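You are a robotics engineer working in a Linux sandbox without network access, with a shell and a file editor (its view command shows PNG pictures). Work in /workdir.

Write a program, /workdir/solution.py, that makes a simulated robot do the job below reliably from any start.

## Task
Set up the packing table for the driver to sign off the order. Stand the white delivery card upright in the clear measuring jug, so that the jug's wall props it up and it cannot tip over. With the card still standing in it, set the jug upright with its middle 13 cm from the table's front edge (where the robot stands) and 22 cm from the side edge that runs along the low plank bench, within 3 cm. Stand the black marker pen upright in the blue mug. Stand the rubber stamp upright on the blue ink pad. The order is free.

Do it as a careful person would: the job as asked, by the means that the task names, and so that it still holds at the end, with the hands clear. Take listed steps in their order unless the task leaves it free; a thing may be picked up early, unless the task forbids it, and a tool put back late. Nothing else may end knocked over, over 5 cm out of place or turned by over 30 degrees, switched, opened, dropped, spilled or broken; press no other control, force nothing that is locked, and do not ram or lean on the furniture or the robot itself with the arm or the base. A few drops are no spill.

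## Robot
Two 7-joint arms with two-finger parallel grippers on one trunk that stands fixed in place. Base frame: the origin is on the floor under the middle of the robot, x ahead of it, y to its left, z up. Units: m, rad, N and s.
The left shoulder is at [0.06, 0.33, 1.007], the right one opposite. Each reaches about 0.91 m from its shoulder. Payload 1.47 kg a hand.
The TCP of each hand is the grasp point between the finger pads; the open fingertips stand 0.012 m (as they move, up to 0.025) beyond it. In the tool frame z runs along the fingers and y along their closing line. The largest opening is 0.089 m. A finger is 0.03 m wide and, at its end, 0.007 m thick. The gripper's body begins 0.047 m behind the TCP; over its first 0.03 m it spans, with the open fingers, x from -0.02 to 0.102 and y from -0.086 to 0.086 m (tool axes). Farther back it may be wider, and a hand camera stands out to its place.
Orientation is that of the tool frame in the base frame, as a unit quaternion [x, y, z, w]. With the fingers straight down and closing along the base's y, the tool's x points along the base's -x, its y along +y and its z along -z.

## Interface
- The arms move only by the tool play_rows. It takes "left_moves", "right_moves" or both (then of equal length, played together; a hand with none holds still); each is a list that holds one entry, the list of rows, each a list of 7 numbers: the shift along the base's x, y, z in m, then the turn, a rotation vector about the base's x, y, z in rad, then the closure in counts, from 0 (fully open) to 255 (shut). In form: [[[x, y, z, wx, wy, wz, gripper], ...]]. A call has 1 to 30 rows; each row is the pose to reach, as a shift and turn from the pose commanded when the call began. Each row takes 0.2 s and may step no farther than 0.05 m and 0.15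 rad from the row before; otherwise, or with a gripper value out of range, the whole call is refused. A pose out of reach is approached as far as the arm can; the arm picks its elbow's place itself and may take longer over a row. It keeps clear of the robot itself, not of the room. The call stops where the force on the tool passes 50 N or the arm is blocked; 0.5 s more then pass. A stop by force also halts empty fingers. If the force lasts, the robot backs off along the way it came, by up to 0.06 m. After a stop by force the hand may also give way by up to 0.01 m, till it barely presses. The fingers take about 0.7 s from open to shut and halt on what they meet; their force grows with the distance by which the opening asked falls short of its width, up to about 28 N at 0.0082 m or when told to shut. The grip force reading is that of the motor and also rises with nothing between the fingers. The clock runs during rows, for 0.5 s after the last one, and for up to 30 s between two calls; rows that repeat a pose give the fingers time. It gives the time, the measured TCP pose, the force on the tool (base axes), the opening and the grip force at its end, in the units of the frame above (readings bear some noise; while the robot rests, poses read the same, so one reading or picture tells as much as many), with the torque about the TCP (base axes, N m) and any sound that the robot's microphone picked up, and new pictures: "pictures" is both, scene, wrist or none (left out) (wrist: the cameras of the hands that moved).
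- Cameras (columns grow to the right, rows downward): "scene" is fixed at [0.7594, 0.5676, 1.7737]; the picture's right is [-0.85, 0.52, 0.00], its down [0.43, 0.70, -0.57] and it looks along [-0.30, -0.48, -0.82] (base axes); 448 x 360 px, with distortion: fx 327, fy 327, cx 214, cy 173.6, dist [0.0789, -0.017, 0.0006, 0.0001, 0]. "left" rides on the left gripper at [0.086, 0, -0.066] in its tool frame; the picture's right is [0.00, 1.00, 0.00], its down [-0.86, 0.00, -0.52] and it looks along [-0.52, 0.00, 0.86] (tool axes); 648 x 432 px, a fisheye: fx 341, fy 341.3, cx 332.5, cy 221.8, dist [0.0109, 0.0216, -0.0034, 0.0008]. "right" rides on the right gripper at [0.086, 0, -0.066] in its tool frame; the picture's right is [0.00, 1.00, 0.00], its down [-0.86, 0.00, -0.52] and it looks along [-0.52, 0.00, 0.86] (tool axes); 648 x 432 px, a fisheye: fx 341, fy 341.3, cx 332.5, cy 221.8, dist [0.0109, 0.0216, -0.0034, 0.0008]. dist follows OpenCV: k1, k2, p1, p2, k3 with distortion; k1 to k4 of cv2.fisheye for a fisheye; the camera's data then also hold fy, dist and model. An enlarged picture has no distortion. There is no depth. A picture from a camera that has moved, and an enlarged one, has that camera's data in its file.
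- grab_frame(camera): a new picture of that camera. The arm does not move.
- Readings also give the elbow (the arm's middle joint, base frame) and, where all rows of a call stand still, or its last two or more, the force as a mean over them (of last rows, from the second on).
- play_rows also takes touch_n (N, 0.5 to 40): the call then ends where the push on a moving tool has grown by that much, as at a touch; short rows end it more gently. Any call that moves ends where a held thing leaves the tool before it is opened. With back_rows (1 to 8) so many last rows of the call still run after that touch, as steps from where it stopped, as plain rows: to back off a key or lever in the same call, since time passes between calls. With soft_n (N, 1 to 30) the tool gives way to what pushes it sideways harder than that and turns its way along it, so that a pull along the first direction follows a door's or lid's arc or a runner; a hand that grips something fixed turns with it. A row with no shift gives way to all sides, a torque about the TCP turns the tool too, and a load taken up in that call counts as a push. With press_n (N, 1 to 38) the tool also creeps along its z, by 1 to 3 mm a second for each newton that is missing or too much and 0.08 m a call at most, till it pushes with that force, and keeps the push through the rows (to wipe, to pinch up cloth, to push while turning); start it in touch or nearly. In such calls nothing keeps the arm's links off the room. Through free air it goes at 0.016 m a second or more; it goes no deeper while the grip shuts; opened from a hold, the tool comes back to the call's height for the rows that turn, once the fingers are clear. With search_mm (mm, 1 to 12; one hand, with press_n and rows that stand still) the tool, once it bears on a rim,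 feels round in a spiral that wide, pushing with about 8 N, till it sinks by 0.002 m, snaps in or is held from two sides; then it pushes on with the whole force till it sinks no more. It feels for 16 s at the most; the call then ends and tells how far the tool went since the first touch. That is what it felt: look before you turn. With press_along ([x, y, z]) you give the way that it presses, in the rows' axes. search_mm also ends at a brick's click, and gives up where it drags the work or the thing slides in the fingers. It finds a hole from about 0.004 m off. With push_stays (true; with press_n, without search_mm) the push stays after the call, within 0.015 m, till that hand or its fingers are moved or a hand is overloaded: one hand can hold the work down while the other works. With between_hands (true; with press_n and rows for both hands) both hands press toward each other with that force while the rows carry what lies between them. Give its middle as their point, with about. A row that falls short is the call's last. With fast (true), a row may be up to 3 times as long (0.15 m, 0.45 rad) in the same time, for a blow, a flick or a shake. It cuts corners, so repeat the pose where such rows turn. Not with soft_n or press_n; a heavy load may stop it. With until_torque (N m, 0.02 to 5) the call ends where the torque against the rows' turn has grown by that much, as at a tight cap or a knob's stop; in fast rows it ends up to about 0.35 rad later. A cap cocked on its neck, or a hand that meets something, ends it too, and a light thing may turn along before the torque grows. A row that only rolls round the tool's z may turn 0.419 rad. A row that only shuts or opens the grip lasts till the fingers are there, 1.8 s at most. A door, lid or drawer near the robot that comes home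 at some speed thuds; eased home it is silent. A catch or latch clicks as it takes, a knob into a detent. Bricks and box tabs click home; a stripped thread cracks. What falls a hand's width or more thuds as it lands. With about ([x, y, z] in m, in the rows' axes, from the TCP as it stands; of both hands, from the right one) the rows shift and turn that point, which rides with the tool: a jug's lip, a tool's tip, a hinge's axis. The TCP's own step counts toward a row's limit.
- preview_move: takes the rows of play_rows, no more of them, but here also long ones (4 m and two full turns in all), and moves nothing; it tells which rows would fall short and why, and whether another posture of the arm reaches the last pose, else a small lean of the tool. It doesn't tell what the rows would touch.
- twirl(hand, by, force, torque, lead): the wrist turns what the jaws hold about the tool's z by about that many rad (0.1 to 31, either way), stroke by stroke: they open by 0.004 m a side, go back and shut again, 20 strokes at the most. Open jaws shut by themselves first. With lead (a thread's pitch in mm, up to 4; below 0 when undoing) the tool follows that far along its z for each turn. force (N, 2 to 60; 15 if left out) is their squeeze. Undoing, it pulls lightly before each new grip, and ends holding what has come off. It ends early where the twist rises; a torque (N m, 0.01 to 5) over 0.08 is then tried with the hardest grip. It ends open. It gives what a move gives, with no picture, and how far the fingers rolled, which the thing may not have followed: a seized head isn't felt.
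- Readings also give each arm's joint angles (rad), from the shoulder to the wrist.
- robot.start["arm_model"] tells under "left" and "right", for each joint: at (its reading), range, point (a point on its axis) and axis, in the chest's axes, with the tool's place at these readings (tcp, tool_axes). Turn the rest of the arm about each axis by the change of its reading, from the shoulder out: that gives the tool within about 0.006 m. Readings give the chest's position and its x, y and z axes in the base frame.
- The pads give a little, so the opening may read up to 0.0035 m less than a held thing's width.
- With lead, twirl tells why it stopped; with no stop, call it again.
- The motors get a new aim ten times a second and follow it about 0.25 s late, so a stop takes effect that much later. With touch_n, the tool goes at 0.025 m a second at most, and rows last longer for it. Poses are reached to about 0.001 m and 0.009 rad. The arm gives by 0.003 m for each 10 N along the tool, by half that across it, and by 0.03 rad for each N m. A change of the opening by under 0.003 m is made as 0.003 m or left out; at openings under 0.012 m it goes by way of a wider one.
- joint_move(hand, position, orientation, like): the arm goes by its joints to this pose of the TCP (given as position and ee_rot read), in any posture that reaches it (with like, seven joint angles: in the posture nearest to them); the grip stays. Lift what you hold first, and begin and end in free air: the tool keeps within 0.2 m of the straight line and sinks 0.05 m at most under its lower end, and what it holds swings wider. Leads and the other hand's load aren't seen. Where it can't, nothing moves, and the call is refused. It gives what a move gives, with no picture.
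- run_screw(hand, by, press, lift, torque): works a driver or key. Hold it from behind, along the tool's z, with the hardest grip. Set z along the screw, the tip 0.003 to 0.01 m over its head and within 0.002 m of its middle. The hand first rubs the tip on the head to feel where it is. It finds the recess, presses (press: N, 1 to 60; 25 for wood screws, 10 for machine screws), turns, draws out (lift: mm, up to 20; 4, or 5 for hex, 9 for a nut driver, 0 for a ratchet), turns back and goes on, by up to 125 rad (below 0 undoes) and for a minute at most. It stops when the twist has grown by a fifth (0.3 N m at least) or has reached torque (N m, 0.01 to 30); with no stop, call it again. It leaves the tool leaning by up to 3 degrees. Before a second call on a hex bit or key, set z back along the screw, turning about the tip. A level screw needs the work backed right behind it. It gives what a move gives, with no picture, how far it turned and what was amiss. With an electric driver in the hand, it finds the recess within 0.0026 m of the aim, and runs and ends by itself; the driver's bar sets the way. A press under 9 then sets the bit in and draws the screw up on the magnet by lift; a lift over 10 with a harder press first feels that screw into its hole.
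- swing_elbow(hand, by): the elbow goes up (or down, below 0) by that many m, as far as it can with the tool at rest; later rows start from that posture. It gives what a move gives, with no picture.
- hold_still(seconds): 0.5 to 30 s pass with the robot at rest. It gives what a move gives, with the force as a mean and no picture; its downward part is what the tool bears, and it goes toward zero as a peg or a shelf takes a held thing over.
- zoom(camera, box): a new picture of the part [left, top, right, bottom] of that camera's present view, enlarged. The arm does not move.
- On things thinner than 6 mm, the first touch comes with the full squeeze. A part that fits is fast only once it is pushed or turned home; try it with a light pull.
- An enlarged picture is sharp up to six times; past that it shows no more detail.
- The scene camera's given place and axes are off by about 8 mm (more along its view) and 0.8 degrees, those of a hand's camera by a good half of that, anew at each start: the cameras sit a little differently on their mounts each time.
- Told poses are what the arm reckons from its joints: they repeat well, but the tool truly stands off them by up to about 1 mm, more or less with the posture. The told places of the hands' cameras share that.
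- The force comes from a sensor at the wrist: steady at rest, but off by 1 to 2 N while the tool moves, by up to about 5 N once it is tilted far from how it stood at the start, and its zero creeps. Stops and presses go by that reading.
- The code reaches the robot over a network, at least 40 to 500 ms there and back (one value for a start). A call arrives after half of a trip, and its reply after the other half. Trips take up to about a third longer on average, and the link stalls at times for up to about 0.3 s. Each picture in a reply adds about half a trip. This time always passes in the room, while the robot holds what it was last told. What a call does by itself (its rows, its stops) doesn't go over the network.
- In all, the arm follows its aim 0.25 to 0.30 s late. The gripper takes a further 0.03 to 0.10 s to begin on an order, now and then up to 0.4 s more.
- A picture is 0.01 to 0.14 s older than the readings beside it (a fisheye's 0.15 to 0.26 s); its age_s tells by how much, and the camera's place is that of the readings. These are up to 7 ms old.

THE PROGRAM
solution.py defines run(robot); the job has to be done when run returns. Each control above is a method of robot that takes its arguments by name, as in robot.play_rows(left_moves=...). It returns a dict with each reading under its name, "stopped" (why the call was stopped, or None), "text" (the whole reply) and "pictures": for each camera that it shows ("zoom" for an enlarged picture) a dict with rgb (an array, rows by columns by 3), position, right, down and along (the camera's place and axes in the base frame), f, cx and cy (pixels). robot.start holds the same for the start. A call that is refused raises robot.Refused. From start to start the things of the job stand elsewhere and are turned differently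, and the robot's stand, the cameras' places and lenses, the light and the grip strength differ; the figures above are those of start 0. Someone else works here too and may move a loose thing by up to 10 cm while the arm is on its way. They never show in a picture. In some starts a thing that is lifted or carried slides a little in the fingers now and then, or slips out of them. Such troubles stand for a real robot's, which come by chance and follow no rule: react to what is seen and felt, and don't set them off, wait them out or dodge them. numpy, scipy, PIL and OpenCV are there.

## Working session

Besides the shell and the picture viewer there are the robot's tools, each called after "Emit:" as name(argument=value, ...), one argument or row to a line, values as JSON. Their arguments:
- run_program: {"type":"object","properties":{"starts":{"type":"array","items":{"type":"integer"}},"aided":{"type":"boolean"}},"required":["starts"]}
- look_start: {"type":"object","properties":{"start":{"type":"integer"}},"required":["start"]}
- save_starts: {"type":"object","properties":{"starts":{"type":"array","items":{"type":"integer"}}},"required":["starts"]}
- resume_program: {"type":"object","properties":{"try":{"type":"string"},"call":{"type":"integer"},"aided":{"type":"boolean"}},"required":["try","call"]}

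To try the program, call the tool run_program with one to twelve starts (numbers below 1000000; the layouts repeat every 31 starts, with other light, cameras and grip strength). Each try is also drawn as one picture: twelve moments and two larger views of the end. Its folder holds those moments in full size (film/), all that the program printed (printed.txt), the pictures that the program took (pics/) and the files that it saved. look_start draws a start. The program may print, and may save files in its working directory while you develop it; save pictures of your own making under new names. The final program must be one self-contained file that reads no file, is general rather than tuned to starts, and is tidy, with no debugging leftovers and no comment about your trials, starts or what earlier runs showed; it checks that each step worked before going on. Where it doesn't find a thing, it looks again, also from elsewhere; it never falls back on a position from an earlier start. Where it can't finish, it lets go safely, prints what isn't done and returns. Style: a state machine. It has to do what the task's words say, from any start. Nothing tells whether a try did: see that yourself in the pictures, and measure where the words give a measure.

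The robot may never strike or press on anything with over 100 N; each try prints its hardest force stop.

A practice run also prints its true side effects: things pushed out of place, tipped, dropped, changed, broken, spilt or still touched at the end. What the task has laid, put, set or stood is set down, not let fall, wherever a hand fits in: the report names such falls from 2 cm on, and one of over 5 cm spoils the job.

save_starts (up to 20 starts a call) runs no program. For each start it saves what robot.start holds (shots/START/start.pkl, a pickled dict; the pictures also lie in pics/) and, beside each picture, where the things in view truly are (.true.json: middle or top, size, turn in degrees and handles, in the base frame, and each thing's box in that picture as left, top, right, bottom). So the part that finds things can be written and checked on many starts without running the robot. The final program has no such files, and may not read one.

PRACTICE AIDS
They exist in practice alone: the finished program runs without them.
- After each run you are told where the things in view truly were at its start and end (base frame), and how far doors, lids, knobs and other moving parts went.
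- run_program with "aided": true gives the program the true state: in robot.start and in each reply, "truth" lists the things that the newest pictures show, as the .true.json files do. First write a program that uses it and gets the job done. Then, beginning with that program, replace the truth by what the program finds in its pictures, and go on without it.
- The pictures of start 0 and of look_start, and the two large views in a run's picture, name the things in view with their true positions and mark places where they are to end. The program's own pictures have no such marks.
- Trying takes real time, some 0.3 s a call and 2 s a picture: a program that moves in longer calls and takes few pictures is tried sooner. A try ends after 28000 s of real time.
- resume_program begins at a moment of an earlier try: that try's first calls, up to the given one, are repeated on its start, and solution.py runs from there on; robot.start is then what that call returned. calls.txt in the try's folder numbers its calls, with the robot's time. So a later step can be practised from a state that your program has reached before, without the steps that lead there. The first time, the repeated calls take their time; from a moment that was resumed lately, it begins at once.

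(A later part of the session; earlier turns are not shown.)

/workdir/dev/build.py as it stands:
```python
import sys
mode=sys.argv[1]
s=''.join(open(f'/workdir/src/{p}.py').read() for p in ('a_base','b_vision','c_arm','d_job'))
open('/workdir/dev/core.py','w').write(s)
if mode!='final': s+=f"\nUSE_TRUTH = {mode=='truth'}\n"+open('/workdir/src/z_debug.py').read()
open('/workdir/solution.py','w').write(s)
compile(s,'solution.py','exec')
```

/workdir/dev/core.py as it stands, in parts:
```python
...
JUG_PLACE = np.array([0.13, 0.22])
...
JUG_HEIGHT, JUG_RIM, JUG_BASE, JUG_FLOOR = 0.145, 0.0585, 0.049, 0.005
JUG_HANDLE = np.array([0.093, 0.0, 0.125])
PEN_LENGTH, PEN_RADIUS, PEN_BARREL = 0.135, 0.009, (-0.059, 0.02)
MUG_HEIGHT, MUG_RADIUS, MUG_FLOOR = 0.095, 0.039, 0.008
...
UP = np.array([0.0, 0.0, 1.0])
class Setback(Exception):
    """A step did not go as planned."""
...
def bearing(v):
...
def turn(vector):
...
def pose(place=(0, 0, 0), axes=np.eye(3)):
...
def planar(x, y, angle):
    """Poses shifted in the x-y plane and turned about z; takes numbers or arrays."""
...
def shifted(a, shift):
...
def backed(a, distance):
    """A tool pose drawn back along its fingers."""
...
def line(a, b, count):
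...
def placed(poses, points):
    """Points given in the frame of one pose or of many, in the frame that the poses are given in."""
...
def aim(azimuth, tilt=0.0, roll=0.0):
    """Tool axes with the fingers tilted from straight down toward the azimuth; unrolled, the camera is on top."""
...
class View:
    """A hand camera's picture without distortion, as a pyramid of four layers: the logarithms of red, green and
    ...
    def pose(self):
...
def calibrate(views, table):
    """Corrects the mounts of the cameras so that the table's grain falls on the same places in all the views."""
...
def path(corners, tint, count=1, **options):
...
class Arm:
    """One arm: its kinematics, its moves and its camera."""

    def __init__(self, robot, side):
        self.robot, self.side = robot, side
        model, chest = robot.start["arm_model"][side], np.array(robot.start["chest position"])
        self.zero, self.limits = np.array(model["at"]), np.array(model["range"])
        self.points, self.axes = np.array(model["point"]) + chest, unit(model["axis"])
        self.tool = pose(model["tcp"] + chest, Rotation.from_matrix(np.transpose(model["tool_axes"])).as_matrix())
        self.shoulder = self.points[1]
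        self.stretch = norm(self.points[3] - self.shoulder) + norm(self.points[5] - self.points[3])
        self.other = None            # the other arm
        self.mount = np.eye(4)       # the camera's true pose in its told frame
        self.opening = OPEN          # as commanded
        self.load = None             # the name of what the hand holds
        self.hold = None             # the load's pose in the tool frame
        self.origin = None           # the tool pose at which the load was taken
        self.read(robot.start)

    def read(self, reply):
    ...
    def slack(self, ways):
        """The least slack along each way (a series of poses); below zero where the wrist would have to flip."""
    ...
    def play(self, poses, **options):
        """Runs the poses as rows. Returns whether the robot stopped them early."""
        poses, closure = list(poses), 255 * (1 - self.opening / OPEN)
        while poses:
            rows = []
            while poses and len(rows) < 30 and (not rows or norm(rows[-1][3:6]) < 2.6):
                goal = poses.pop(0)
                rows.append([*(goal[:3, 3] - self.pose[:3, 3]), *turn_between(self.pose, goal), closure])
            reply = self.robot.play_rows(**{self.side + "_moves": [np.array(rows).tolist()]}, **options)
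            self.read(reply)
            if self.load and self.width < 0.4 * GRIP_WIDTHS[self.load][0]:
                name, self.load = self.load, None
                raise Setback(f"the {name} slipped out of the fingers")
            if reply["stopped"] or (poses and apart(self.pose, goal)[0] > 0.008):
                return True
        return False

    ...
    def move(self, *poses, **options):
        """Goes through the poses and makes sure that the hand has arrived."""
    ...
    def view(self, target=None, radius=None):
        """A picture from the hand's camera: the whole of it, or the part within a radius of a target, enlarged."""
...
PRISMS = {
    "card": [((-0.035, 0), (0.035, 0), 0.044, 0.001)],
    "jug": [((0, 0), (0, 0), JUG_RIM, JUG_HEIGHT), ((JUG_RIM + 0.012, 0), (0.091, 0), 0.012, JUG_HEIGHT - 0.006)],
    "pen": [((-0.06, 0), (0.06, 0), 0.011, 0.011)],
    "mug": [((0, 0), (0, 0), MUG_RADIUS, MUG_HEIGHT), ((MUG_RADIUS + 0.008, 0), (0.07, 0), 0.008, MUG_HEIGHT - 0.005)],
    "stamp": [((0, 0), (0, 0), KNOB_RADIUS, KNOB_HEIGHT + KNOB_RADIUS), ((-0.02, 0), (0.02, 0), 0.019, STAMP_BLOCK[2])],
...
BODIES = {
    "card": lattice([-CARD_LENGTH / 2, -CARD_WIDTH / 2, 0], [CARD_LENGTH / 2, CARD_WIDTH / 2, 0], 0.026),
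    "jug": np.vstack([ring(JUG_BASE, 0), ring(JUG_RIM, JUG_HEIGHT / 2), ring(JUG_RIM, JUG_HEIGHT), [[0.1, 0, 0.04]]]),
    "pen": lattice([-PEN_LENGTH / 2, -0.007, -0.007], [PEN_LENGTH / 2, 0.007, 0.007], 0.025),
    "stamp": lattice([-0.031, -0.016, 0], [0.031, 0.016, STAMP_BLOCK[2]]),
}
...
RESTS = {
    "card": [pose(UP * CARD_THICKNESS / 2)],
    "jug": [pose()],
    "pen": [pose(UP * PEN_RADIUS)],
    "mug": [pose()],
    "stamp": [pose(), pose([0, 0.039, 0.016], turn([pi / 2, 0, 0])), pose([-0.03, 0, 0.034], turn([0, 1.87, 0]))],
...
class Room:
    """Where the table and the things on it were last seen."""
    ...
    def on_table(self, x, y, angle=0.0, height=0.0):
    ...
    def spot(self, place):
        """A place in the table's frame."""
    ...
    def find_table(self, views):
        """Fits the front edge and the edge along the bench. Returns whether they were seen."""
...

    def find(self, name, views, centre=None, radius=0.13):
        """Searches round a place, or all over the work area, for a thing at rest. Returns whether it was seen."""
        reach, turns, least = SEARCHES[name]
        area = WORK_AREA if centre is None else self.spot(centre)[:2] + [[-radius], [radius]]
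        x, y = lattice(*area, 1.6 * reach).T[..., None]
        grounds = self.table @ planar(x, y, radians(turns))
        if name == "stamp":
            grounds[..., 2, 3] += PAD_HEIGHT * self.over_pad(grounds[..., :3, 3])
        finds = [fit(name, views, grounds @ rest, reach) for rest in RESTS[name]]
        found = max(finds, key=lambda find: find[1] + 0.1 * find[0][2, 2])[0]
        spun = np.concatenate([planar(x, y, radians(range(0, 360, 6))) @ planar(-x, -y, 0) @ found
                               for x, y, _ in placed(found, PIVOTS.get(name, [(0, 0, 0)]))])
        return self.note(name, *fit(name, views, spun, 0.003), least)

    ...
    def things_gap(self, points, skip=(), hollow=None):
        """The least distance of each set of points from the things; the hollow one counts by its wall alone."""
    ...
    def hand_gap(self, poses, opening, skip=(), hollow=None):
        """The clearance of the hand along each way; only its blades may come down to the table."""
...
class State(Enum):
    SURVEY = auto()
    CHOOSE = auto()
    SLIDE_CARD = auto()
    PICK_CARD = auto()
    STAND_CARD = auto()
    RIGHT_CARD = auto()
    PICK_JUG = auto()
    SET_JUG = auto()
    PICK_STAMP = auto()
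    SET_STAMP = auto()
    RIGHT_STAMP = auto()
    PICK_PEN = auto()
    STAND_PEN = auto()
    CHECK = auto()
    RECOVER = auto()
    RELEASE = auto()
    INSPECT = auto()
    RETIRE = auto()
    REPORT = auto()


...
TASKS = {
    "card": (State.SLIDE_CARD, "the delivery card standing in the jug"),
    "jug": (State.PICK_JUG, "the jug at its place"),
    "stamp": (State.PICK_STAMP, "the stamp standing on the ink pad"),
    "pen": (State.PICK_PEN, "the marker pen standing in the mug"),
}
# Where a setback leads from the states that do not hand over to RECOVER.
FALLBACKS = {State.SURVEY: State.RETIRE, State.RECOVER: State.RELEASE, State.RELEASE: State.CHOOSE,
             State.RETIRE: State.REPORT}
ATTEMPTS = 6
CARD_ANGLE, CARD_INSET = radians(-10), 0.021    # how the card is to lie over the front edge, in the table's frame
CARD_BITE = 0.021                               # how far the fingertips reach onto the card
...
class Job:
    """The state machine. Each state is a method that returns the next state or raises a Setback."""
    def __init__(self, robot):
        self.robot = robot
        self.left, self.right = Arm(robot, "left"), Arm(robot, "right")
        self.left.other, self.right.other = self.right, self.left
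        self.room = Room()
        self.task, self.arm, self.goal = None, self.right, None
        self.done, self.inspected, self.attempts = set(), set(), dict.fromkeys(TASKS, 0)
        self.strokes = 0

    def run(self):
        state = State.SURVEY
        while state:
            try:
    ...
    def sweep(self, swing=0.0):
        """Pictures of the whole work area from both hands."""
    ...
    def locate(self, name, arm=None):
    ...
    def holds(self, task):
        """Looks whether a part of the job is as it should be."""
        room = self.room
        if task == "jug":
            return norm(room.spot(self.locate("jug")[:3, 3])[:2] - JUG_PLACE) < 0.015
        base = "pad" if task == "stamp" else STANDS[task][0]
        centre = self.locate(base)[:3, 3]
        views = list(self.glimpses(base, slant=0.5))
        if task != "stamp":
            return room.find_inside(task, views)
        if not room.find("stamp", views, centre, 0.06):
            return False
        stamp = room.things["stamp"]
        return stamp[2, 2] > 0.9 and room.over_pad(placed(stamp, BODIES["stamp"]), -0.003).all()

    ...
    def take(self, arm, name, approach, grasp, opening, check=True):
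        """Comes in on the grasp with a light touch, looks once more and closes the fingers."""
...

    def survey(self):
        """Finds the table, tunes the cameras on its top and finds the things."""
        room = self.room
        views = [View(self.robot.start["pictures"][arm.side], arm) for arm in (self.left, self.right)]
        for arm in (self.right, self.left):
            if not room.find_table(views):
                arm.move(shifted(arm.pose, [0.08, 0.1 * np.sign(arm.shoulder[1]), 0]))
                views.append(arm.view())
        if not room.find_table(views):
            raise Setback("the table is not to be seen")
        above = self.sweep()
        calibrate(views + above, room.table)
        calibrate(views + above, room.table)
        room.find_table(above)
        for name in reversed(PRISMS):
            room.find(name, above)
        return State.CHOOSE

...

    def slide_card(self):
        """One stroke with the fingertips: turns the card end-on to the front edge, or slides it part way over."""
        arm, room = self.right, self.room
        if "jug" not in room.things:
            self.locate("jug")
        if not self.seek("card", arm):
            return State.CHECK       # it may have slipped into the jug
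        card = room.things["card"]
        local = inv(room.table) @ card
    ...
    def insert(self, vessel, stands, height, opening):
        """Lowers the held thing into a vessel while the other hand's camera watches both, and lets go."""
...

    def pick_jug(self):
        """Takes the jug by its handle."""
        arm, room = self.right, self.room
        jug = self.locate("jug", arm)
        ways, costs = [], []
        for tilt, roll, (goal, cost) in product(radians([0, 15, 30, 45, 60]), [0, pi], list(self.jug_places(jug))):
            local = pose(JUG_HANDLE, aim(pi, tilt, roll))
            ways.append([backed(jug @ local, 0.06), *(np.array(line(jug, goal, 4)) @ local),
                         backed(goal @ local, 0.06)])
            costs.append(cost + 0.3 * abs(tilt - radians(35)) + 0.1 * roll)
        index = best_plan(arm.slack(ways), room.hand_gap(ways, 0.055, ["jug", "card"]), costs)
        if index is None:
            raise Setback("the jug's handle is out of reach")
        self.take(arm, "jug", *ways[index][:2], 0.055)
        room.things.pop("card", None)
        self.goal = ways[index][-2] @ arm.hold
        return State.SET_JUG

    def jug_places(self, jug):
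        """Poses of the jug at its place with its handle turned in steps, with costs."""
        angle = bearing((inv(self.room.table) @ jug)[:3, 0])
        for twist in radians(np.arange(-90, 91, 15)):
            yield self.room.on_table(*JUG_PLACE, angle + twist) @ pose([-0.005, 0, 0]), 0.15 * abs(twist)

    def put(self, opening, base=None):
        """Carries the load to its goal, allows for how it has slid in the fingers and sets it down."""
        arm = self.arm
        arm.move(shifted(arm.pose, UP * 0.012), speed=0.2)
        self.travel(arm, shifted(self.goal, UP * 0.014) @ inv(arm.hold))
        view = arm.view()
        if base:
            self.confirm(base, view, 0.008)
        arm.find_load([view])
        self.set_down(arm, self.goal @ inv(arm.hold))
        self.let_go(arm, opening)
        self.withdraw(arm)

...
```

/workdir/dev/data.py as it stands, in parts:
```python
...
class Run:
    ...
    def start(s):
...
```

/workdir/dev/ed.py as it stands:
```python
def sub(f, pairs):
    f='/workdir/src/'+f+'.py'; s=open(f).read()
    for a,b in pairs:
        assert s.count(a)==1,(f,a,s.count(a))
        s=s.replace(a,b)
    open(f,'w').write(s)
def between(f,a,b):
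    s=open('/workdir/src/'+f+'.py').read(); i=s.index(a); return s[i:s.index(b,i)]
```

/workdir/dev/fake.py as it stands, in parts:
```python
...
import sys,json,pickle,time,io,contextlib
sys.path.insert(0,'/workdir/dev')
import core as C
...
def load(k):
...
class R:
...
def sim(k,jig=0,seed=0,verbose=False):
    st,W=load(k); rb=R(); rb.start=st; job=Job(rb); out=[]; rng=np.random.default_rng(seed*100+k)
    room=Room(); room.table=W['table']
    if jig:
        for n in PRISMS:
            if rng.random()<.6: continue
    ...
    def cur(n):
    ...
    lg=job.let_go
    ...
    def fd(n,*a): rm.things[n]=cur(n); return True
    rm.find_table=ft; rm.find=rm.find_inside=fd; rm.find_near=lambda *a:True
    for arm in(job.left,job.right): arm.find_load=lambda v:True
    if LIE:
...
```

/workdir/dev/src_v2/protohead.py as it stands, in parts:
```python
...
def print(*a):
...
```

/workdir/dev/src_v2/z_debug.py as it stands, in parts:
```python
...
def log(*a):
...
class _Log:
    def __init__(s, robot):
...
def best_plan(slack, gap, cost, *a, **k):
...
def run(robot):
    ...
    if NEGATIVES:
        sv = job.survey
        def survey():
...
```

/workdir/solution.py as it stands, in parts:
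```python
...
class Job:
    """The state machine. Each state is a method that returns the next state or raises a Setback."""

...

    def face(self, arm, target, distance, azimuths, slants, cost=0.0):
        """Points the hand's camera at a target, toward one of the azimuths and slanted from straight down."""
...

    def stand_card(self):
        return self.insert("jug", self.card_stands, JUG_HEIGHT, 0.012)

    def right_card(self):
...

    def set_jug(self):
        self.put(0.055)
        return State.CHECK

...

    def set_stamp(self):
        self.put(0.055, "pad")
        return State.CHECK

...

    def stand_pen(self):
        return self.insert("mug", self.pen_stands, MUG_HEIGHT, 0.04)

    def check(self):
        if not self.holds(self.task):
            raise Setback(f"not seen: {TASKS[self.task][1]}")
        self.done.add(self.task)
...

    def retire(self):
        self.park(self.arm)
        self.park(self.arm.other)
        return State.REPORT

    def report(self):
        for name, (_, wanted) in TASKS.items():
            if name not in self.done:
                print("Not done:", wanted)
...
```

```bash
cd /workdir && cat > /tmp/e.py <<'EOF'
import sys; sys.path.insert(0,'/workdir/dev')
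from ed import *
sub('c_arm',[
("""    def __init__(self, robot, side):
        self.robot, self.side = robot, side
""","""    def __init__(self, robot, side, room):
        self.robot, self.side, self.room = robot, side, room
"""),
("""                name, self.load = self.load, None
                raise Setback""","""                name, self.load = self.load, None
                self.room.note_fall(name, self.pose @ self.hold)
                raise Setback"""),
])
sub('d_job',[
("""    def find(self, name, views, centre=None, radius=0.13):
""","""    def note_fall(self, name, held):
        \"\"\"Until it is seen again, a thing that slipped is taken to rest right under where it was held.\"\"\"
        local = inv(self.table) @ held
        self.things[name] = self.on_table(*local[:2, 3], bearing(local[:3, 0])) @ RESTS[name][0]

    def find(self, name, views, centre=None, radius=0.13):
"""),
("    SURVEY = auto()\n","    FIND_TABLE = auto()\n    SURVEY = auto()\n"),
("""FALLBACKS = {State.SURVEY: State.RETIRE, State.RECOVER: State.RELEASE, State.RELEASE: State.CHOOSE,
             State.RETIRE: State.REPORT}
ATTEMPTS = 6
""","""FALLBACKS = {State.FIND_TABLE: State.REPORT, State.SURVEY: State.SURVEY, State.RECOVER: State.RELEASE,
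             State.RELEASE: State.CHOOSE, State.RETIRE: State.REPORT}
ATTEMPTS, ATTEMPTS_IN_A_ROW = 8, 4
"""),
("""        self.left, self.right = Arm(robot, "left"), Arm(robot, "right")
        self.left.other, self.right.other = self.right, self.left
        self.room = Room()
""","""        self.room = Room()
        self.left, self.right = Arm(robot, "left", self.room), Arm(robot, "right", self.room)
        self.left.other, self.right.other = self.right, self.left
        self.first_views = [View(robot.start["pictures"][arm.side], arm) for arm in (self.left, self.right)]
"""),
("""        self.strokes = 0

    def run(self):
        state = State.SURVEY
""","""        self.surveys = self.strokes = 0

    def run(self):
        state = State.FIND_TABLE
"""),
(between('d_job','    def survey(self):','    def slide_card(self):'),
'''    def find_table(self):
        """Finds the table in the first pictures, or else in further ones from elsewhere."""
        room, views = self.room, self.first_views
        for arm in (self.right, self.left):
            if room.find_table(views):
                return State.SURVEY
            arm.move(shifted(arm.pose, [0.08, 0.1 * np.sign(arm.shoulder[1]), 0]))
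            views.append(arm.view())
        if not room.find_table(views):
            raise Setback("the table is not to be seen")
        return State.SURVEY

    def survey(self):
        """Tunes the cameras on the table's top and finds the things."""
        room = self.room
        self.surveys += 1
        if self.surveys > ATTEMPTS_IN_A_ROW:
            return State.RETIRE
        views = self.sweep()
        for _ in range(2):
            calibrate(self.first_views + views, room.table)
        room.find_table(views)
        for name in reversed(PRISMS):
            room.find(name, views)
        return State.CHOOSE

    def choose(self):
        """Begins the first part of the job that is still open; one that keeps failing waits for the others."""
        waiting = [task for task in TASKS if task not in self.done and self.attempts[task] < ATTEMPTS]
        if not waiting:
            return State.INSPECT
        self.task = min(waiting, key=lambda task: self.attempts[task] // ATTEMPTS_IN_A_ROW)
        self.attempts[self.task] += 1
        self.strokes = 0
        return TASKS[self.task][0]

'''),
(between('d_job','    def pick_jug(self):','    def put(self'),
'''    def pick_jug(self):
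        """Takes the jug by its handle, to carry it to its place or, where no arm reaches both, part of the way."""
        room = self.room
        jug = self.locate("jug")
        for share, arm in product([1, 0.3], [self.right, self.left]):
            ways, goals, costs = [], [], []
            for tilt, roll, twist in product(radians([0, 15, 30, 45, 60]), [0, pi], radians(range(-90, 91, 15))):
                local, goal = pose(JUG_HANDLE, aim(pi, tilt, roll)), self.jug_goal(jug, twist, share)
                ways.append([backed(jug @ local, 0.06), *(np.array(line(jug, goal, 4)) @ local),
                             backed(goal @ local, 0.06)])
                goals.append(goal)
                costs.append(0.15 * abs(twist) + 0.3 * abs(tilt - radians(35)) + 0.1 * roll)
            gap = np.minimum(room.hand_gap(ways, 0.055, ["jug", "card"]),
                             room.things_gap(placed(np.array(goals), BODIES["jug"]), ["jug", "card"]))
            index = best_plan(arm.slack(ways), gap, costs)
            if index is not None:
                self.take(arm, "jug", *ways[index][:2], 0.055)
                room.things.pop("card", None)
                self.goal = goals[index]
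                return State.SET_JUG
        raise Setback("the jug's handle is out of reach")

    def jug_goal(self, jug, twist, share):
        """The jug's pose after a twist and a share of the way; the handle draws its middle off its axis."""
        place = self.room.on_table(*JUG_PLACE)[:3, 3]
        return pose(jug[:3, 3] + share * (place - jug[:3, 3]), turn(UP * twist) @ jug[:3, :3]) @ pose([-0.005, 0, 0])

'''),
])
EOF
python3 /tmp/e.py
sed -i "s/        sv = job.survey/        sv = job.survey/" src/z_debug.py
python3 - <<'EOF'
s=open('/workdir/dev/fake.py').read()
s=s.replace("st,W=load(k); rb=R(); rb.start=st; job=Job(rb)","C.View=lambda *a:None; st,W=load(k); rb=R(); rb.start=st; job=Job(rb)")
s=s.replace("rm.find_table=ft; rm.find=rm.find_inside=fd;","rm.find_table=ft; rm.find=fd; rm.find_inside=lambda n,v: cur(n)[2,3]>.86 and fi(n);")
s=s.replace("    rm.find_table=ft;","    def fi(n):\n        P=cur(n); rm.things[n]=P if P[2,0]>0 else P@planar(0,0,pi); return True\n    rm.find_table=ft;")
open('/workdir/dev/fake.py','w').write(s)
EOF
export OMP_NUM_THREADS=1; python3 dev/build.py debug; (timeout 550 python3 dev/fake.py 0.1 2 > /tmp/f0.txt 2>&1 &) ; timeout 550 python3 dev/fake.py 0.1 1 > /tmp/f1.txt 2>&1; sleep 15; grep -v "4  | $" /tmp/f0.txt | cut -c1-350; echo; grep -v "4  | $" /tmp/f1.txt | cut -c1-350; wc -l /tmp/f?.txt
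```

```text
0 4 card_stroke(0.73,0.004) | 
6 4 card_stroke:NONE(0.78,0.001) | 
8 4 travel(0.19,0.030) | 
13 2 card_grasp:NONE(0.52,0.006) pick_jug:NONE(0.01,-1.000) pick_jug:NONE(-1.00,-1.000) pick_pen(0.13,0.006) | SLIDE_CARD: the card does not follow the fingers ; PICK_JUG: the jug's handle is out of reach ; Not done: the delivery card standing in the jug ; Not done: the jug at its place
15 2 card_stroke:NONE(0.64,0.002) card_grasp:NONE(0.38,0.006) pick_jug:NONE(-1.00,-1.000) | SLIDE_CARD: the card does not follow the fingers ; PICK_JUG: the jug's handle is out of reach ; Not done: the delivery card standing in the jug ; Not done: the jug at its place
17 4 travel(0.14,0.025) | 
18 3 card_grasp(0.19,0.008) plan(0.15,0.008) travel:NONE(0.23,-0.002) travel:NONE(0.23,-0.000) pick_pen:NONE(0.29,-0.008) | STAND_CARD: no clear way for the right hand ; PICK_PEN: the pen is out of reach ; Not done: the marker pen standing in the mug
19 3 travel(0.15,0.019) pick_jug:NONE(-1.00,-1.000) | PICK_JUG: the jug's handle is out of reach ; Not done: the jug at its place
20 3 pick_pen:NONE(0.41,-0.004) | PICK_PEN: the pen is out of reach ; Not done: the marker pen standing in the mug
22 2 pick_jug:NONE(-1.00,-1.000) pick_pen:NONE(0.89,0.002) | PICK_JUG: the jug's handle is out of reach ; PICK_PEN: the pen is out of reach ; Not done: the jug at its place ; Not done: the marker pen standing in the mug
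23 4 pick_pen(0.71,0.005) | 
24 4 bring_in:NONE(1.25,0.006) | 

6 4 card_stroke:NONE(0.75,0.002) | 
8 4 travel(0.19,0.030) | 
9 4 plan(0.19,0.008) travel:NONE(0.27,-0.003) travel:NONE(0.27,-0.001) travel:NONE(0.27,-0.000) bring_in:NONE(0.89,0.007) | STAND_CARD: no clear way for the right hand
12 3 pick_jug:NONE(-1.00,-1.000) | PICK_JUG: the jug's handle is out of reach ; Not done: the jug at its place
14 3 pick_pen:NONE(0.87,-0.006) | PICK_PEN: the pen is out of reach ; Not done: the marker pen standing in the mug
19 4 pick_jug(0.17,0.063) travel(0.13,0.032) | 
23 4 card_stroke:NONE(0.92,-0.004) | 
25 4 travel(0.20,0.011) travel(0.17,0.024) | 
26 4 card_grasp(0.15,0.008) plan(0.11,0.008) travel:NONE(0.19,-0.003) travel(0.19,0.000) travel(0.19,0.020) | STAND_CARD: no clear way for the right hand
  25 /tmp/f0.txt
  31 /tmp/f1.txt
  56 total
```

```bash
cd /workdir && python3 - <<'EOF'
import glob,re,json,numpy as np
N={'delivery card':'card','measuring jug':'jug','marker pen':'pen','mug':'mug','rubber stamp':'stamp','ink pad':'pad'}
for f in sorted(glob.glob('runs/*/log.txt')):
    k=int(f.split('start')[1].split('/')[0])%31; P={}
    if int(f[5:8]) in range(12,19) or int(f[5:8])>21: continue
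    for g in glob.glob(f'shots/{k}/pics/*.true.json'):
        for t in json.load(open(g))['things']:
            n=N.get(t['name'])
            if n and not(n=='pad' and 'centre' in t): P[n]=np.array(t.get('centre',t.get('top')))
    ctx=''; out=[]
    for l in open(f):
        m=re.match(r'\s+\* (\w+) \[([^\]]*)\]',l)
        if m and m[1] in P:
            p=np.array(eval(m[2])); d=p-P[m[1]]; P[m[1]]=p
            if np.hypot(*d[:2])>.015 and abs(d[2])<.002 and p[2]<.895 and not re.search(r'slide_card *$|set_|stand_|bring',ctx): out.append('%s %s @%s'%(m[1],(d[:2]*100).round(0),ctx[-28:]))
        elif re.match(r'\d+ ',l): ctx=re.sub(r'stopped.*','',l.split(']')[-1]).strip()
    print(f[5:-8],out)
EOF
```

```text
005_start1 []
006_start0 []
006_start2 []
006_start3 []
006_start4 []
006_start5 []
006_start6 []
007_start4 []
008_start2 []
009_start10 ['card [1. 5.] @slide_card/travel/move']
009_start11 []
009_start12 []
009_start7 []
009_start8 []
009_start9 []
010_start3 []
010_start9 []
019_start17 []
019_start18 []
019_start19 []
019_start20 []
020_start17 []
020_start2 []
020_start20 ['stamp [ 2. -2.] @survey']
021_start21 []
021_start22 []
021_start23 []
021_start24 ['card [ 0. -6.] @slide_card/move']
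021_start25 []
021_start26 ['card [-2. -5.] @slide_card/move']
021_start27 []
021_start28 ['card [ 5. -3.] @slide_card/travel/move', 'card [ 2. -1.] @slide_card/move']
```

```bash
cd /workdir && pkill -f fake.py; cat > /tmp/e.py <<'EOF'
import sys; sys.path.insert(0,'/workdir/dev')
from ed import *
sub('d_job',[
(between('d_job','    def pick_jug(self):','    def put(self'),
'''    def pick_jug(self):
        """Takes the jug by its handle."""
        arm, room = self.right, self.room
        jug = self.locate("jug", arm)
        angle = bearing((inv(room.table) @ jug)[:3, 0])
        ways, goals, costs = [], [], []
        for tilt, roll, twist in product(radians([0, 15, 30, 45, 60]), [0, pi], radians(range(-90, 91, 15))):
            local = pose(JUG_HANDLE, aim(pi, tilt, roll))
            goal = room.on_table(*JUG_PLACE, angle + twist) @ inv(pose(JUG_MIDDLE))
            ways.append([backed(jug @ local, 0.06), *(np.array(line(jug, goal, 4)) @ local),
                         backed(goal @ local, 0.06)])
            goals.append(goal)
            costs.append(0.15 * abs(twist) + 0.3 * abs(tilt - radians(35)) + 0.1 * roll)
        gap = np.minimum(room.hand_gap(ways, 0.055, ["jug", "card"]),
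                         room.things_gap(placed(np.array(goals), BODIES["jug"]), ["jug", "card"]))
        index = best_plan(arm.slack(ways), gap, costs)
        if index is None:
            raise Setback("the jug's handle is out of reach, or its place is not free")
        self.take(arm, "jug", *ways[index][:2], 0.055)
        room.things.pop("card", None)
        self.goal = goals[index]
        return State.SET_JUG

'''),
("""room.spot(self.locate("jug")[:3, 3])[:2] - JUG_PLACE) < 0.015""","""room.spot(placed(self.locate("jug"), JUG_MIDDLE))[:2] - JUG_PLACE) < 0.012"""),
])
sub('a_base',[("JUG_HANDLE = np.array([0.093, 0.0, 0.125])\n","JUG_HANDLE, JUG_MIDDLE = np.array([0.093, 0.0, 0.125]), np.array([0.005, 0.0, 0.0])\n")])
EOF
python3 /tmp/e.py; export OMP_NUM_THREADS=1; python3 dev/build.py debug; (timeout 550 python3 dev/fake.py 0 0 $(seq 0 15) > /tmp/f0.txt 2>&1 &) ; timeout 550 python3 dev/fake.py 0 0 $(seq 16 30) > /tmp/f1.txt 2>&1; sleep 15; grep -v "4  | $" /tmp/f0.txt | cut -c1-350; echo; grep -v "4  | $" /tmp/f1.txt | cut -c1-350; wc -l /tmp/f?.txt
```

```text
8 4 travel(0.19,0.030) | 
13 4 pick_pen(0.13,0.006) | 

26 4 travel(0.16,0.031) | 
 16 /tmp/f0.txt
 15 /tmp/f1.txt
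 31 total
```

```bash
cd /workdir && python3 dev/build.py final && awk 'length>120{print FILENAME": "FNR}' solution.py; python3 -m pyflakes solution.py 2>&1 | head; python3 - <<'EOF'
import ast,re
s=open('/workdir/solution.py').read(); t=ast.parse(s)
names=set()
for n in ast.walk(t):
    if isinstance(n,(ast.FunctionDef,ast.ClassDef)): names.add(n.name)
    elif isinstance(n,ast.Name) and isinstance(n.ctx,ast.Store): names.add(n.id)
    elif isinstance(n,ast.alias): names.add(n.asname or n.name)
    elif isinstance(n,ast.Attribute) and isinstance(n.ctx,ast.Store): names.add(n.attr)
print([n for n in sorted(names) if len(re.findall(r'\b'+re.escape(n)+r'\b',s))<2])
# unused locals / args
for f in ast.walk(t):
    if isinstance(f,ast.FunctionDef):
        st={n.id for n in ast.walk(f) if isinstance(n,ast.Name) and isinstance(n.ctx,ast.Store)}|{a.arg for a in f.args.args}
        ld={n.id for n in ast.walk(f) if isinstance(n,ast.Name) and isinstance(n.ctx,ast.Load)}
        if st-ld-{'_','self'}: print(f.name,st-ld)
print(len(s.split('\n')))
EOF
grep -n -B2 -A2 '^# -----' solution.py | cut -c1-60 | head -60
```

```text
python3.13: No module named pyflakes
['choose', 'inspect', 'pick_card', 'pick_jug', 'pick_pen', 'pick_stamp', 'recover', 'release', 'report', 'retire', 'right_card', 'right_stamp', 'set_jug', 'set_stamp', 'slide_card', 'stand_card', 'stand_pen', 'survey']
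face {'cost'}
1353
41-
42-
43:# -------------------------------------------------------
44-
45-def unit(v):
--
149-
150-
151:# ------------------------------------------------------
152-
153-def pixels(lens, seen):
--
244-
245-
246:# ------------------------------------------------------
247-
248-EDGE = np.dtype([("point", "f4", 3), ("along", "f4", 3),
--
396-    return poses[0], agreement(edges, views, poses[:1], 
397-
398:# ------------------------------------------------------
399-
400-class Arm:
--
529-        return score > 0.3
530-
531:# ------------------------------------------------------
532-
533-# The solid parts of each thing as upright prisms: the t
--
698-
699-
700:# ------------------------------------------------------
701-
702-class State(Enum):
```

```bash
cd /workdir && cat > /tmp/e.py <<'EOF'
import sys,re; sys.path.insert(0,'/workdir/dev')
from ed import *
sub('d_job',[("def face(self, arm, target, distance, azimuths, slants, cost=0.0):","def face(self, arm, target, distance, azimuths, slants):"),
('''    """The state machine. Each state is a method that returns the next state or raises a Setback."""''',
 '''    """The state machine. Each state is the method of its name, which returns the next state or raises a Setback."""'''),
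('''    def stand_card(self):
''','''    def stand_card(self):
        """Stands the card in the jug."""
'''),
('''    def set_jug(self):
''','''    def set_jug(self):
        """Sets the jug down at its place."""
'''),
('''    def set_stamp(self):
''','''    def set_stamp(self):
        """Sets the stamp down on the ink."""
'''),
('''    def stand_pen(self):
''','''    def stand_pen(self):
        """Stands the pen in the mug."""
'''),
('''    def check(self):
''','''    def check(self):
        """Counts the present part of the job as done once the camera shows it."""
'''),
('''    def retire(self):
''','''    def retire(self):
        """Takes both hands clear of the table."""
'''),
('''    def report(self):
''','''    def report(self):
        """Prints what is not done, and ends."""
'''),
])
for p in ('a_base','b_vision','c_arm','d_job'):
    f=f'/workdir/src/{p}.py'; s=open(f).read().strip('\n')+'\n'
    open(f,'w').write(s if p=='a_base' else '\n\n'+s)
EOF
python3 /tmp/e.py; python3 dev/build.py final; awk 'length>120{print FILENAME": "FNR}' solution.py; grep -n -B3 '^# -----' solution.py | cut -c1-50; cp solution.py dev/final_v2.py
```

```text
40-    """A step did not go as planned."""
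41-
42-
43:# ---------------------------------------------
--
147-    return np.vstack([blade, blade * [1, -1, 1
148-
149-
150:# --------------------------------------------
--
242-    misfits(least_squares(misfits, numbers, lo
243-
244-
245:# --------------------------------------------
--
395-    return poses[0], agreement(edges, views, p
396-
397-
398:# --------------------------------------------
--
529-        return score > 0.3
530-
531-
532:# --------------------------------------------
--
698-    return pose(vessel[:3, 3] + foot_offset * 
699-
700-
701:# --------------------------------------------
```

Emit:
run_program(
  starts=[29,30,124,125,126,127],
)

```text
start 29: the program ran to its end; ended at 459 s after 181 calls; force stops 0; side effects: none; picture: runs/028_start29/film.png
truly, at the start (base frame, m): delivery card middle [0.59, -0.167, 0.821], turned -163.0 degrees; measuring jug middle [0.607, 0.015, 0.892], turned -90.0 degrees; packing table front top [0.635, 0.2, 0.82], turned -90.0 degrees; marker pen middle [0.52, 0.184, 0.829], turned -79.0 degrees; mug middle [0.701, 0.25, 0.867], turned -82.0 degrees; rubber stamp middle [0.72, 0.361, 0.859], turned 16.0 degrees; ink pad top [0.576, 0.408, 0.834], turned 8.0 degrees
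truly, at the end (base frame, m): delivery card middle [0.642, -0.344, 0.886], turned -57.0 degrees; measuring jug middle [0.628, -0.337, 0.892], turned -90.0 degrees; packing table front top [0.635, 0.2, 0.82], turned -90.0 degrees; marker pen middle [0.71, 0.251, 0.894], turned -46.0 degrees; mug middle [0.701, 0.25, 0.867], turned -82.0 degrees; rubber stamp middle [0.576, 0.407, 0.873], turned 10.0 degrees; ink pad top [0.576, 0.408, 0.834], turned 8.0 degrees; ink pad middle [0.571, 0.444, 0.828], turned 8.0 degrees
truly, parts that move: green stapler cover turns from 4 (shut) to 125 (open) degrees: 4.5 at the start, 4.5 to 4.5 on the way, 4.5 at the end; green stapler magazine turns from 14 (shut) to 0 (open) degrees: 14 at the start, 14 to 14 on the way, 14 at the end; black stapler magazine turns from 14 (shut) to 0 (open) degrees: 14 at the start, 14 to 14 on the way, 14 at the end; staple drawer slides from 0 (shut) to 300 (open) mm: 0 at the start, 0 to 0 on the way, 0 at the end; black stapler cover turns from 4 (shut) to 125 (open) degrees: 4.5 at the start, 4.5 to 4.5 on the way, 4.5 at the end; label drawer slides from 0 (shut) to 300 (open) mm: 0 at the start, 0 to 0 on the way, 0 at the end
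PICK_STAMP: the fingers did not close on the stamp

start 30: the program ran to its end; ended at 480 s after 172 calls; force stops 0; side effects: none; picture: runs/028_start30/film.png
truly, at the start (base frame, m): delivery card middle [0.596, -0.28, 0.821], turned -125.0 degrees; measuring jug middle [0.649, -0.032, 0.892], turned -90.0 degrees; packing table front top [0.635, 0.15, 0.82], turned -90.0 degrees; marker pen middle [0.518, -0.098, 0.829], turned 91.0 degrees; mug middle [0.637, 0.157, 0.867], turned 103.0 degrees; rubber stamp middle [0.595, 0.318, 0.859], turned -46.0 degrees; ink pad top [0.609, 0.493, 0.834], turned 42.0 degrees
truly, at the end (base frame, m): delivery card middle [0.646, -0.393, 0.886], turned -46.0 degrees; measuring jug middle [0.629, -0.389, 0.892], turned -90.0 degrees; packing table front top [0.635, 0.15, 0.82], turned -90.0 degrees; marker pen middle [0.65, 0.122, 0.894], turned -56.0 degrees; mug middle [0.637, 0.157, 0.867], turned 103.0 degrees; rubber stamp middle [0.61, 0.494, 0.873], turned -141.0 degrees; ink pad top [0.609, 0.493, 0.834], turned 42.0 degrees; ink pad middle [0.585, 0.52, 0.828], turned 42.0 degrees
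truly, parts that move: green stapler cover turns from 4 (shut) to 125 (open) degrees: 4.5 at the start, 4.5 to 4.5 on the way, 4.5 at the end; green stapler magazine turns from 14 (shut) to 0 (open) degrees: 14 at the start, 14 to 14 on the way, 14 at the end; black stapler magazine turns from 14 (shut) to 0 (open) degrees: 14 at the start, 14 to 14 on the way, 14 at the end; staple drawer slides from 0 (shut) to 300 (open) mm: 0 at the start, 0 to 0 on the way, 0 at the end; black stapler cover turns from 4 (shut) to 125 (open) degrees: 4.5 at the start, 4.5 to 4.5 on the way, 4.5 at the end; label drawer slides from 0 (shut) to 300 (open) mm: 0 at the start, 0 to 0 on the way, 0 at the end

start 124: the program ran to its end; ended at 451 s after 161 calls; force stops 0; side effects: none; picture: runs/028_start124/film.png
truly, at the start (base frame, m): delivery card middle [0.561, -0.269, 0.821], turned -22.0 degrees; measuring jug middle [0.577, -0.121, 0.892], turned -90.0 degrees; packing table front top [0.585, 0.15, 0.82], turned -90.0 degrees; marker pen middle [0.5, 0.1, 0.829], turned -90.0 degrees; mug middle [0.613, 0.236, 0.867], turned 177.0 degrees; rubber stamp middle [0.494, 0.211, 0.859], turned 151.0 degrees; ink pad top [0.619, 0.429, 0.834], turned -171.0 degrees
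truly, at the end (base frame, m): delivery card middle [0.588, -0.4, 0.885], turned 111.0 degrees; measuring jug middle [0.58, -0.39, 0.892], turned -91.0 degrees; packing table front top [0.585, 0.15, 0.82], turned -90.0 degrees; marker pen middle [0.642, 0.217, 0.894], turned -50.0 degrees; mug middle [0.613, 0.236, 0.867], turned 177.0 degrees; rubber stamp middle [0.619, 0.429, 0.873], turned -171.0 degrees; ink pad top [0.619, 0.429, 0.834], turned -171.0 degrees; ink pad middle [0.624, 0.393, 0.828], turned -171.0 degrees
truly, parts that move: green stapler cover turns from 4 (shut) to 125 (open) degrees: 4.5 at the start, 4.5 to 4.5 on the way, 4.5 at the end; green stapler magazine turns from 14 (shut) to 0 (open) degrees: 14 at the start, 14 to 14 on the way, 14 at the end; black stapler magazine turns from 14 (shut) to 0 (open) degrees: 14 at the start, 14 to 14 on the way, 14 at the end; staple drawer slides from 0 (shut) to 300 (open) mm: 0 at the start, 0 to 0 on the way, 0 at the end; black stapler cover turns from 4 (shut) to 125 (open) degrees: 4.5 at the start, 4.5 to 4.5 on the way, 4.5 at the end

start 125: the program ran to its end; ended at 437 s after 166 calls; force stops 0; side effects: none; picture: runs/028_start125/film.png
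truly, at the start (base frame, m): delivery card middle [0.632, -0.208, 0.821], turned -3.0 degrees; measuring jug middle [0.65, -0.015, 0.892], turned -90.0 degrees; packing table front top [0.635, 0.15, 0.82], turned -90.0 degrees; marker pen middle [0.544, 0.061, 0.829], turned -97.0 degrees; mug middle [0.648, 0.206, 0.867], turned -147.0 degrees; rubber stamp middle [0.65, 0.357, 0.859], turned 136.0 degrees; ink pad top [0.66, 0.551, 0.834], turned 136.0 degrees
truly, at the end (base frame, m): delivery card middle [0.642, -0.395, 0.885], turned 116.0 degrees; measuring jug middle [0.63, -0.387, 0.892], turned -91.0 degrees; packing table front top [0.635, 0.15, 0.82], turned -90.0 degrees; marker pen middle [0.675, 0.199, 0.894], turned -49.0 degrees; mug middle [0.648, 0.206, 0.867], turned -147.0 degrees; rubber stamp middle [0.66, 0.551, 0.873], turned 135.0 degrees; ink pad top [0.66, 0.551, 0.834], turned 136.0 degrees
truly, parts that move: green stapler cover turns from 4 (shut) to 125 (open) degrees: 4.5 at the start, 4.5 to 4.5 on the way, 4.5 at the end; green stapler magazine turns from 14 (shut) to 0 (open) degrees: 14 at the start, 14 to 14 on the way, 14 at the end; black stapler magazine turns from 14 (shut) to 0 (open) degrees: 14 at the start, 14 to 14 on the way, 14 at the end; staple drawer slides from 0 (shut) to 300 (open) mm: 0 at the start, 0 to 0 on the way, 0 at the end; black stapler cover turns from 4 (shut) to 125 (open) degrees: 4.5 at the start, 4.5 to 4.5 on the way, 4.5 at the end; label drawer slides from 0 (shut) to 300 (open) mm: 0 at the start, 0 to 0 on the way, 0 at the end
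PICK_PEN: the pen is no longer where it was

start 126: the program ran to its end; ended at 430 s after 171 calls; force stops 0; side effects: none; picture: runs/028_start126/film.png
truly, at the start (base frame, m): delivery card middle [0.596, -0.225, 0.821], turned -104.0 degrees; measuring jug middle [0.62, -0.037, 0.892], turned -90.0 degrees; packing table front top [0.635, 0.2, 0.82], turned -90.0 degrees; marker pen middle [0.548, 0.227, 0.829], turned -108.0 degrees; mug middle [0.656, 0.229, 0.867], turned -74.0 degrees; rubber stamp middle [0.552, 0.555, 0.859], turned 53.0 degrees; ink pad top [0.69, 0.425, 0.834], turned -24.0 degrees
truly, at the end (base frame, m): delivery card middle [0.642, -0.346, 0.885], turned -62.0 degrees; measuring jug middle [0.63, -0.339, 0.892], turned -90.0 degrees; packing table front top [0.635, 0.2, 0.82], turned -90.0 degrees; marker pen middle [0.663, 0.23, 0.894], turned -45.0 degrees; mug middle [0.656, 0.229, 0.867], turned -74.0 degrees; rubber stamp middle [0.687, 0.426, 0.873], turned -22.0 degrees; ink pad top [0.69, 0.425, 0.834], turned -24.0 degrees
truly, parts that move: green stapler cover turns from 4 (shut) to 125 (open) degrees: 4.5 at the start, 4.5 to 4.5 on the way, 4.5 at the end; green stapler magazine turns from 14 (shut) to 0 (open) degrees: 14 at the start, 14 to 14 on the way, 14 at the end; black stapler magazine turns from 14 (shut) to 0 (open) degrees: 14 at the start, 14 to 14 on the way, 14 at the end; staple drawer slides from 0 (shut) to 300 (open) mm: 0 at the start, 0 to 0 on the way, 0 at the end; black stapler cover turns from 4 (shut) to 125 (open) degrees: 4.5 at the start, 4.5 to 4.5 on the way, 4.5 at the end

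start 127: the program ran to its end; ended at 489 s after 189 calls; force stops 0; side effects: none; picture: runs/028_start127/film.png
truly, at the start (base frame, m): delivery card middle [0.656, -0.33, 0.821], turned -88.0 degrees; measuring jug middle [0.708, -0.098, 0.892], turned -90.0 degrees; packing table front top [0.685, 0.1, 0.82], turned -90.0 degrees; marker pen middle [0.703, 0.063, 0.829], turned 5.0 degrees; mug middle [0.722, 0.162, 0.867], turned -27.0 degrees; rubber stamp middle [0.643, 0.278, 0.859], turned -149.0 degrees; ink pad top [0.683, 0.41, 0.834], turned -77.0 degrees
truly, at the end (base frame, m): delivery card middle [0.685, -0.447, 0.885], turned 94.0 degrees; measuring jug middle [0.68, -0.437, 0.892], turned -105.0 degrees; packing table front top [0.685, 0.1, 0.82], turned -90.0 degrees; marker pen middle [0.716, 0.153, 0.894], turned 130.0 degrees; mug middle [0.722, 0.162, 0.867], turned -27.0 degrees; rubber stamp middle [0.682, 0.41, 0.873], turned -78.0 degrees; ink pad top [0.683, 0.41, 0.834], turned -77.0 degrees
truly, parts that move: green stapler cover turns from 4 (shut) to 125 (open) degrees: 4.5 at the start, 4.5 to 4.5 on the way, 4.5 at the end; green stapler magazine turns from 14 (shut) to 0 (open) degrees: 14 at the start, 14 to 14 on the way, 14 at the end; black stapler magazine turns from 14 (shut) to 0 (open) degrees: 14 at the start, 14 to 14 on the way, 14 at the end; staple drawer slides from 0 (shut) to 300 (open) mm: 0 at the start, 0 to 0 on the way, 0 at the end; black stapler cover turns from 4 (shut) to 125 (open) degrees: 4.5 at the start, 4.5 to 4.5 on the way, 4.5 at the end; label drawer slides from 0 (shut) to 300 (open) mm: 0 at the start, 0 to 0 on the way, 0 at the end
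PICK_CARD: the fingers did not close on the card
```

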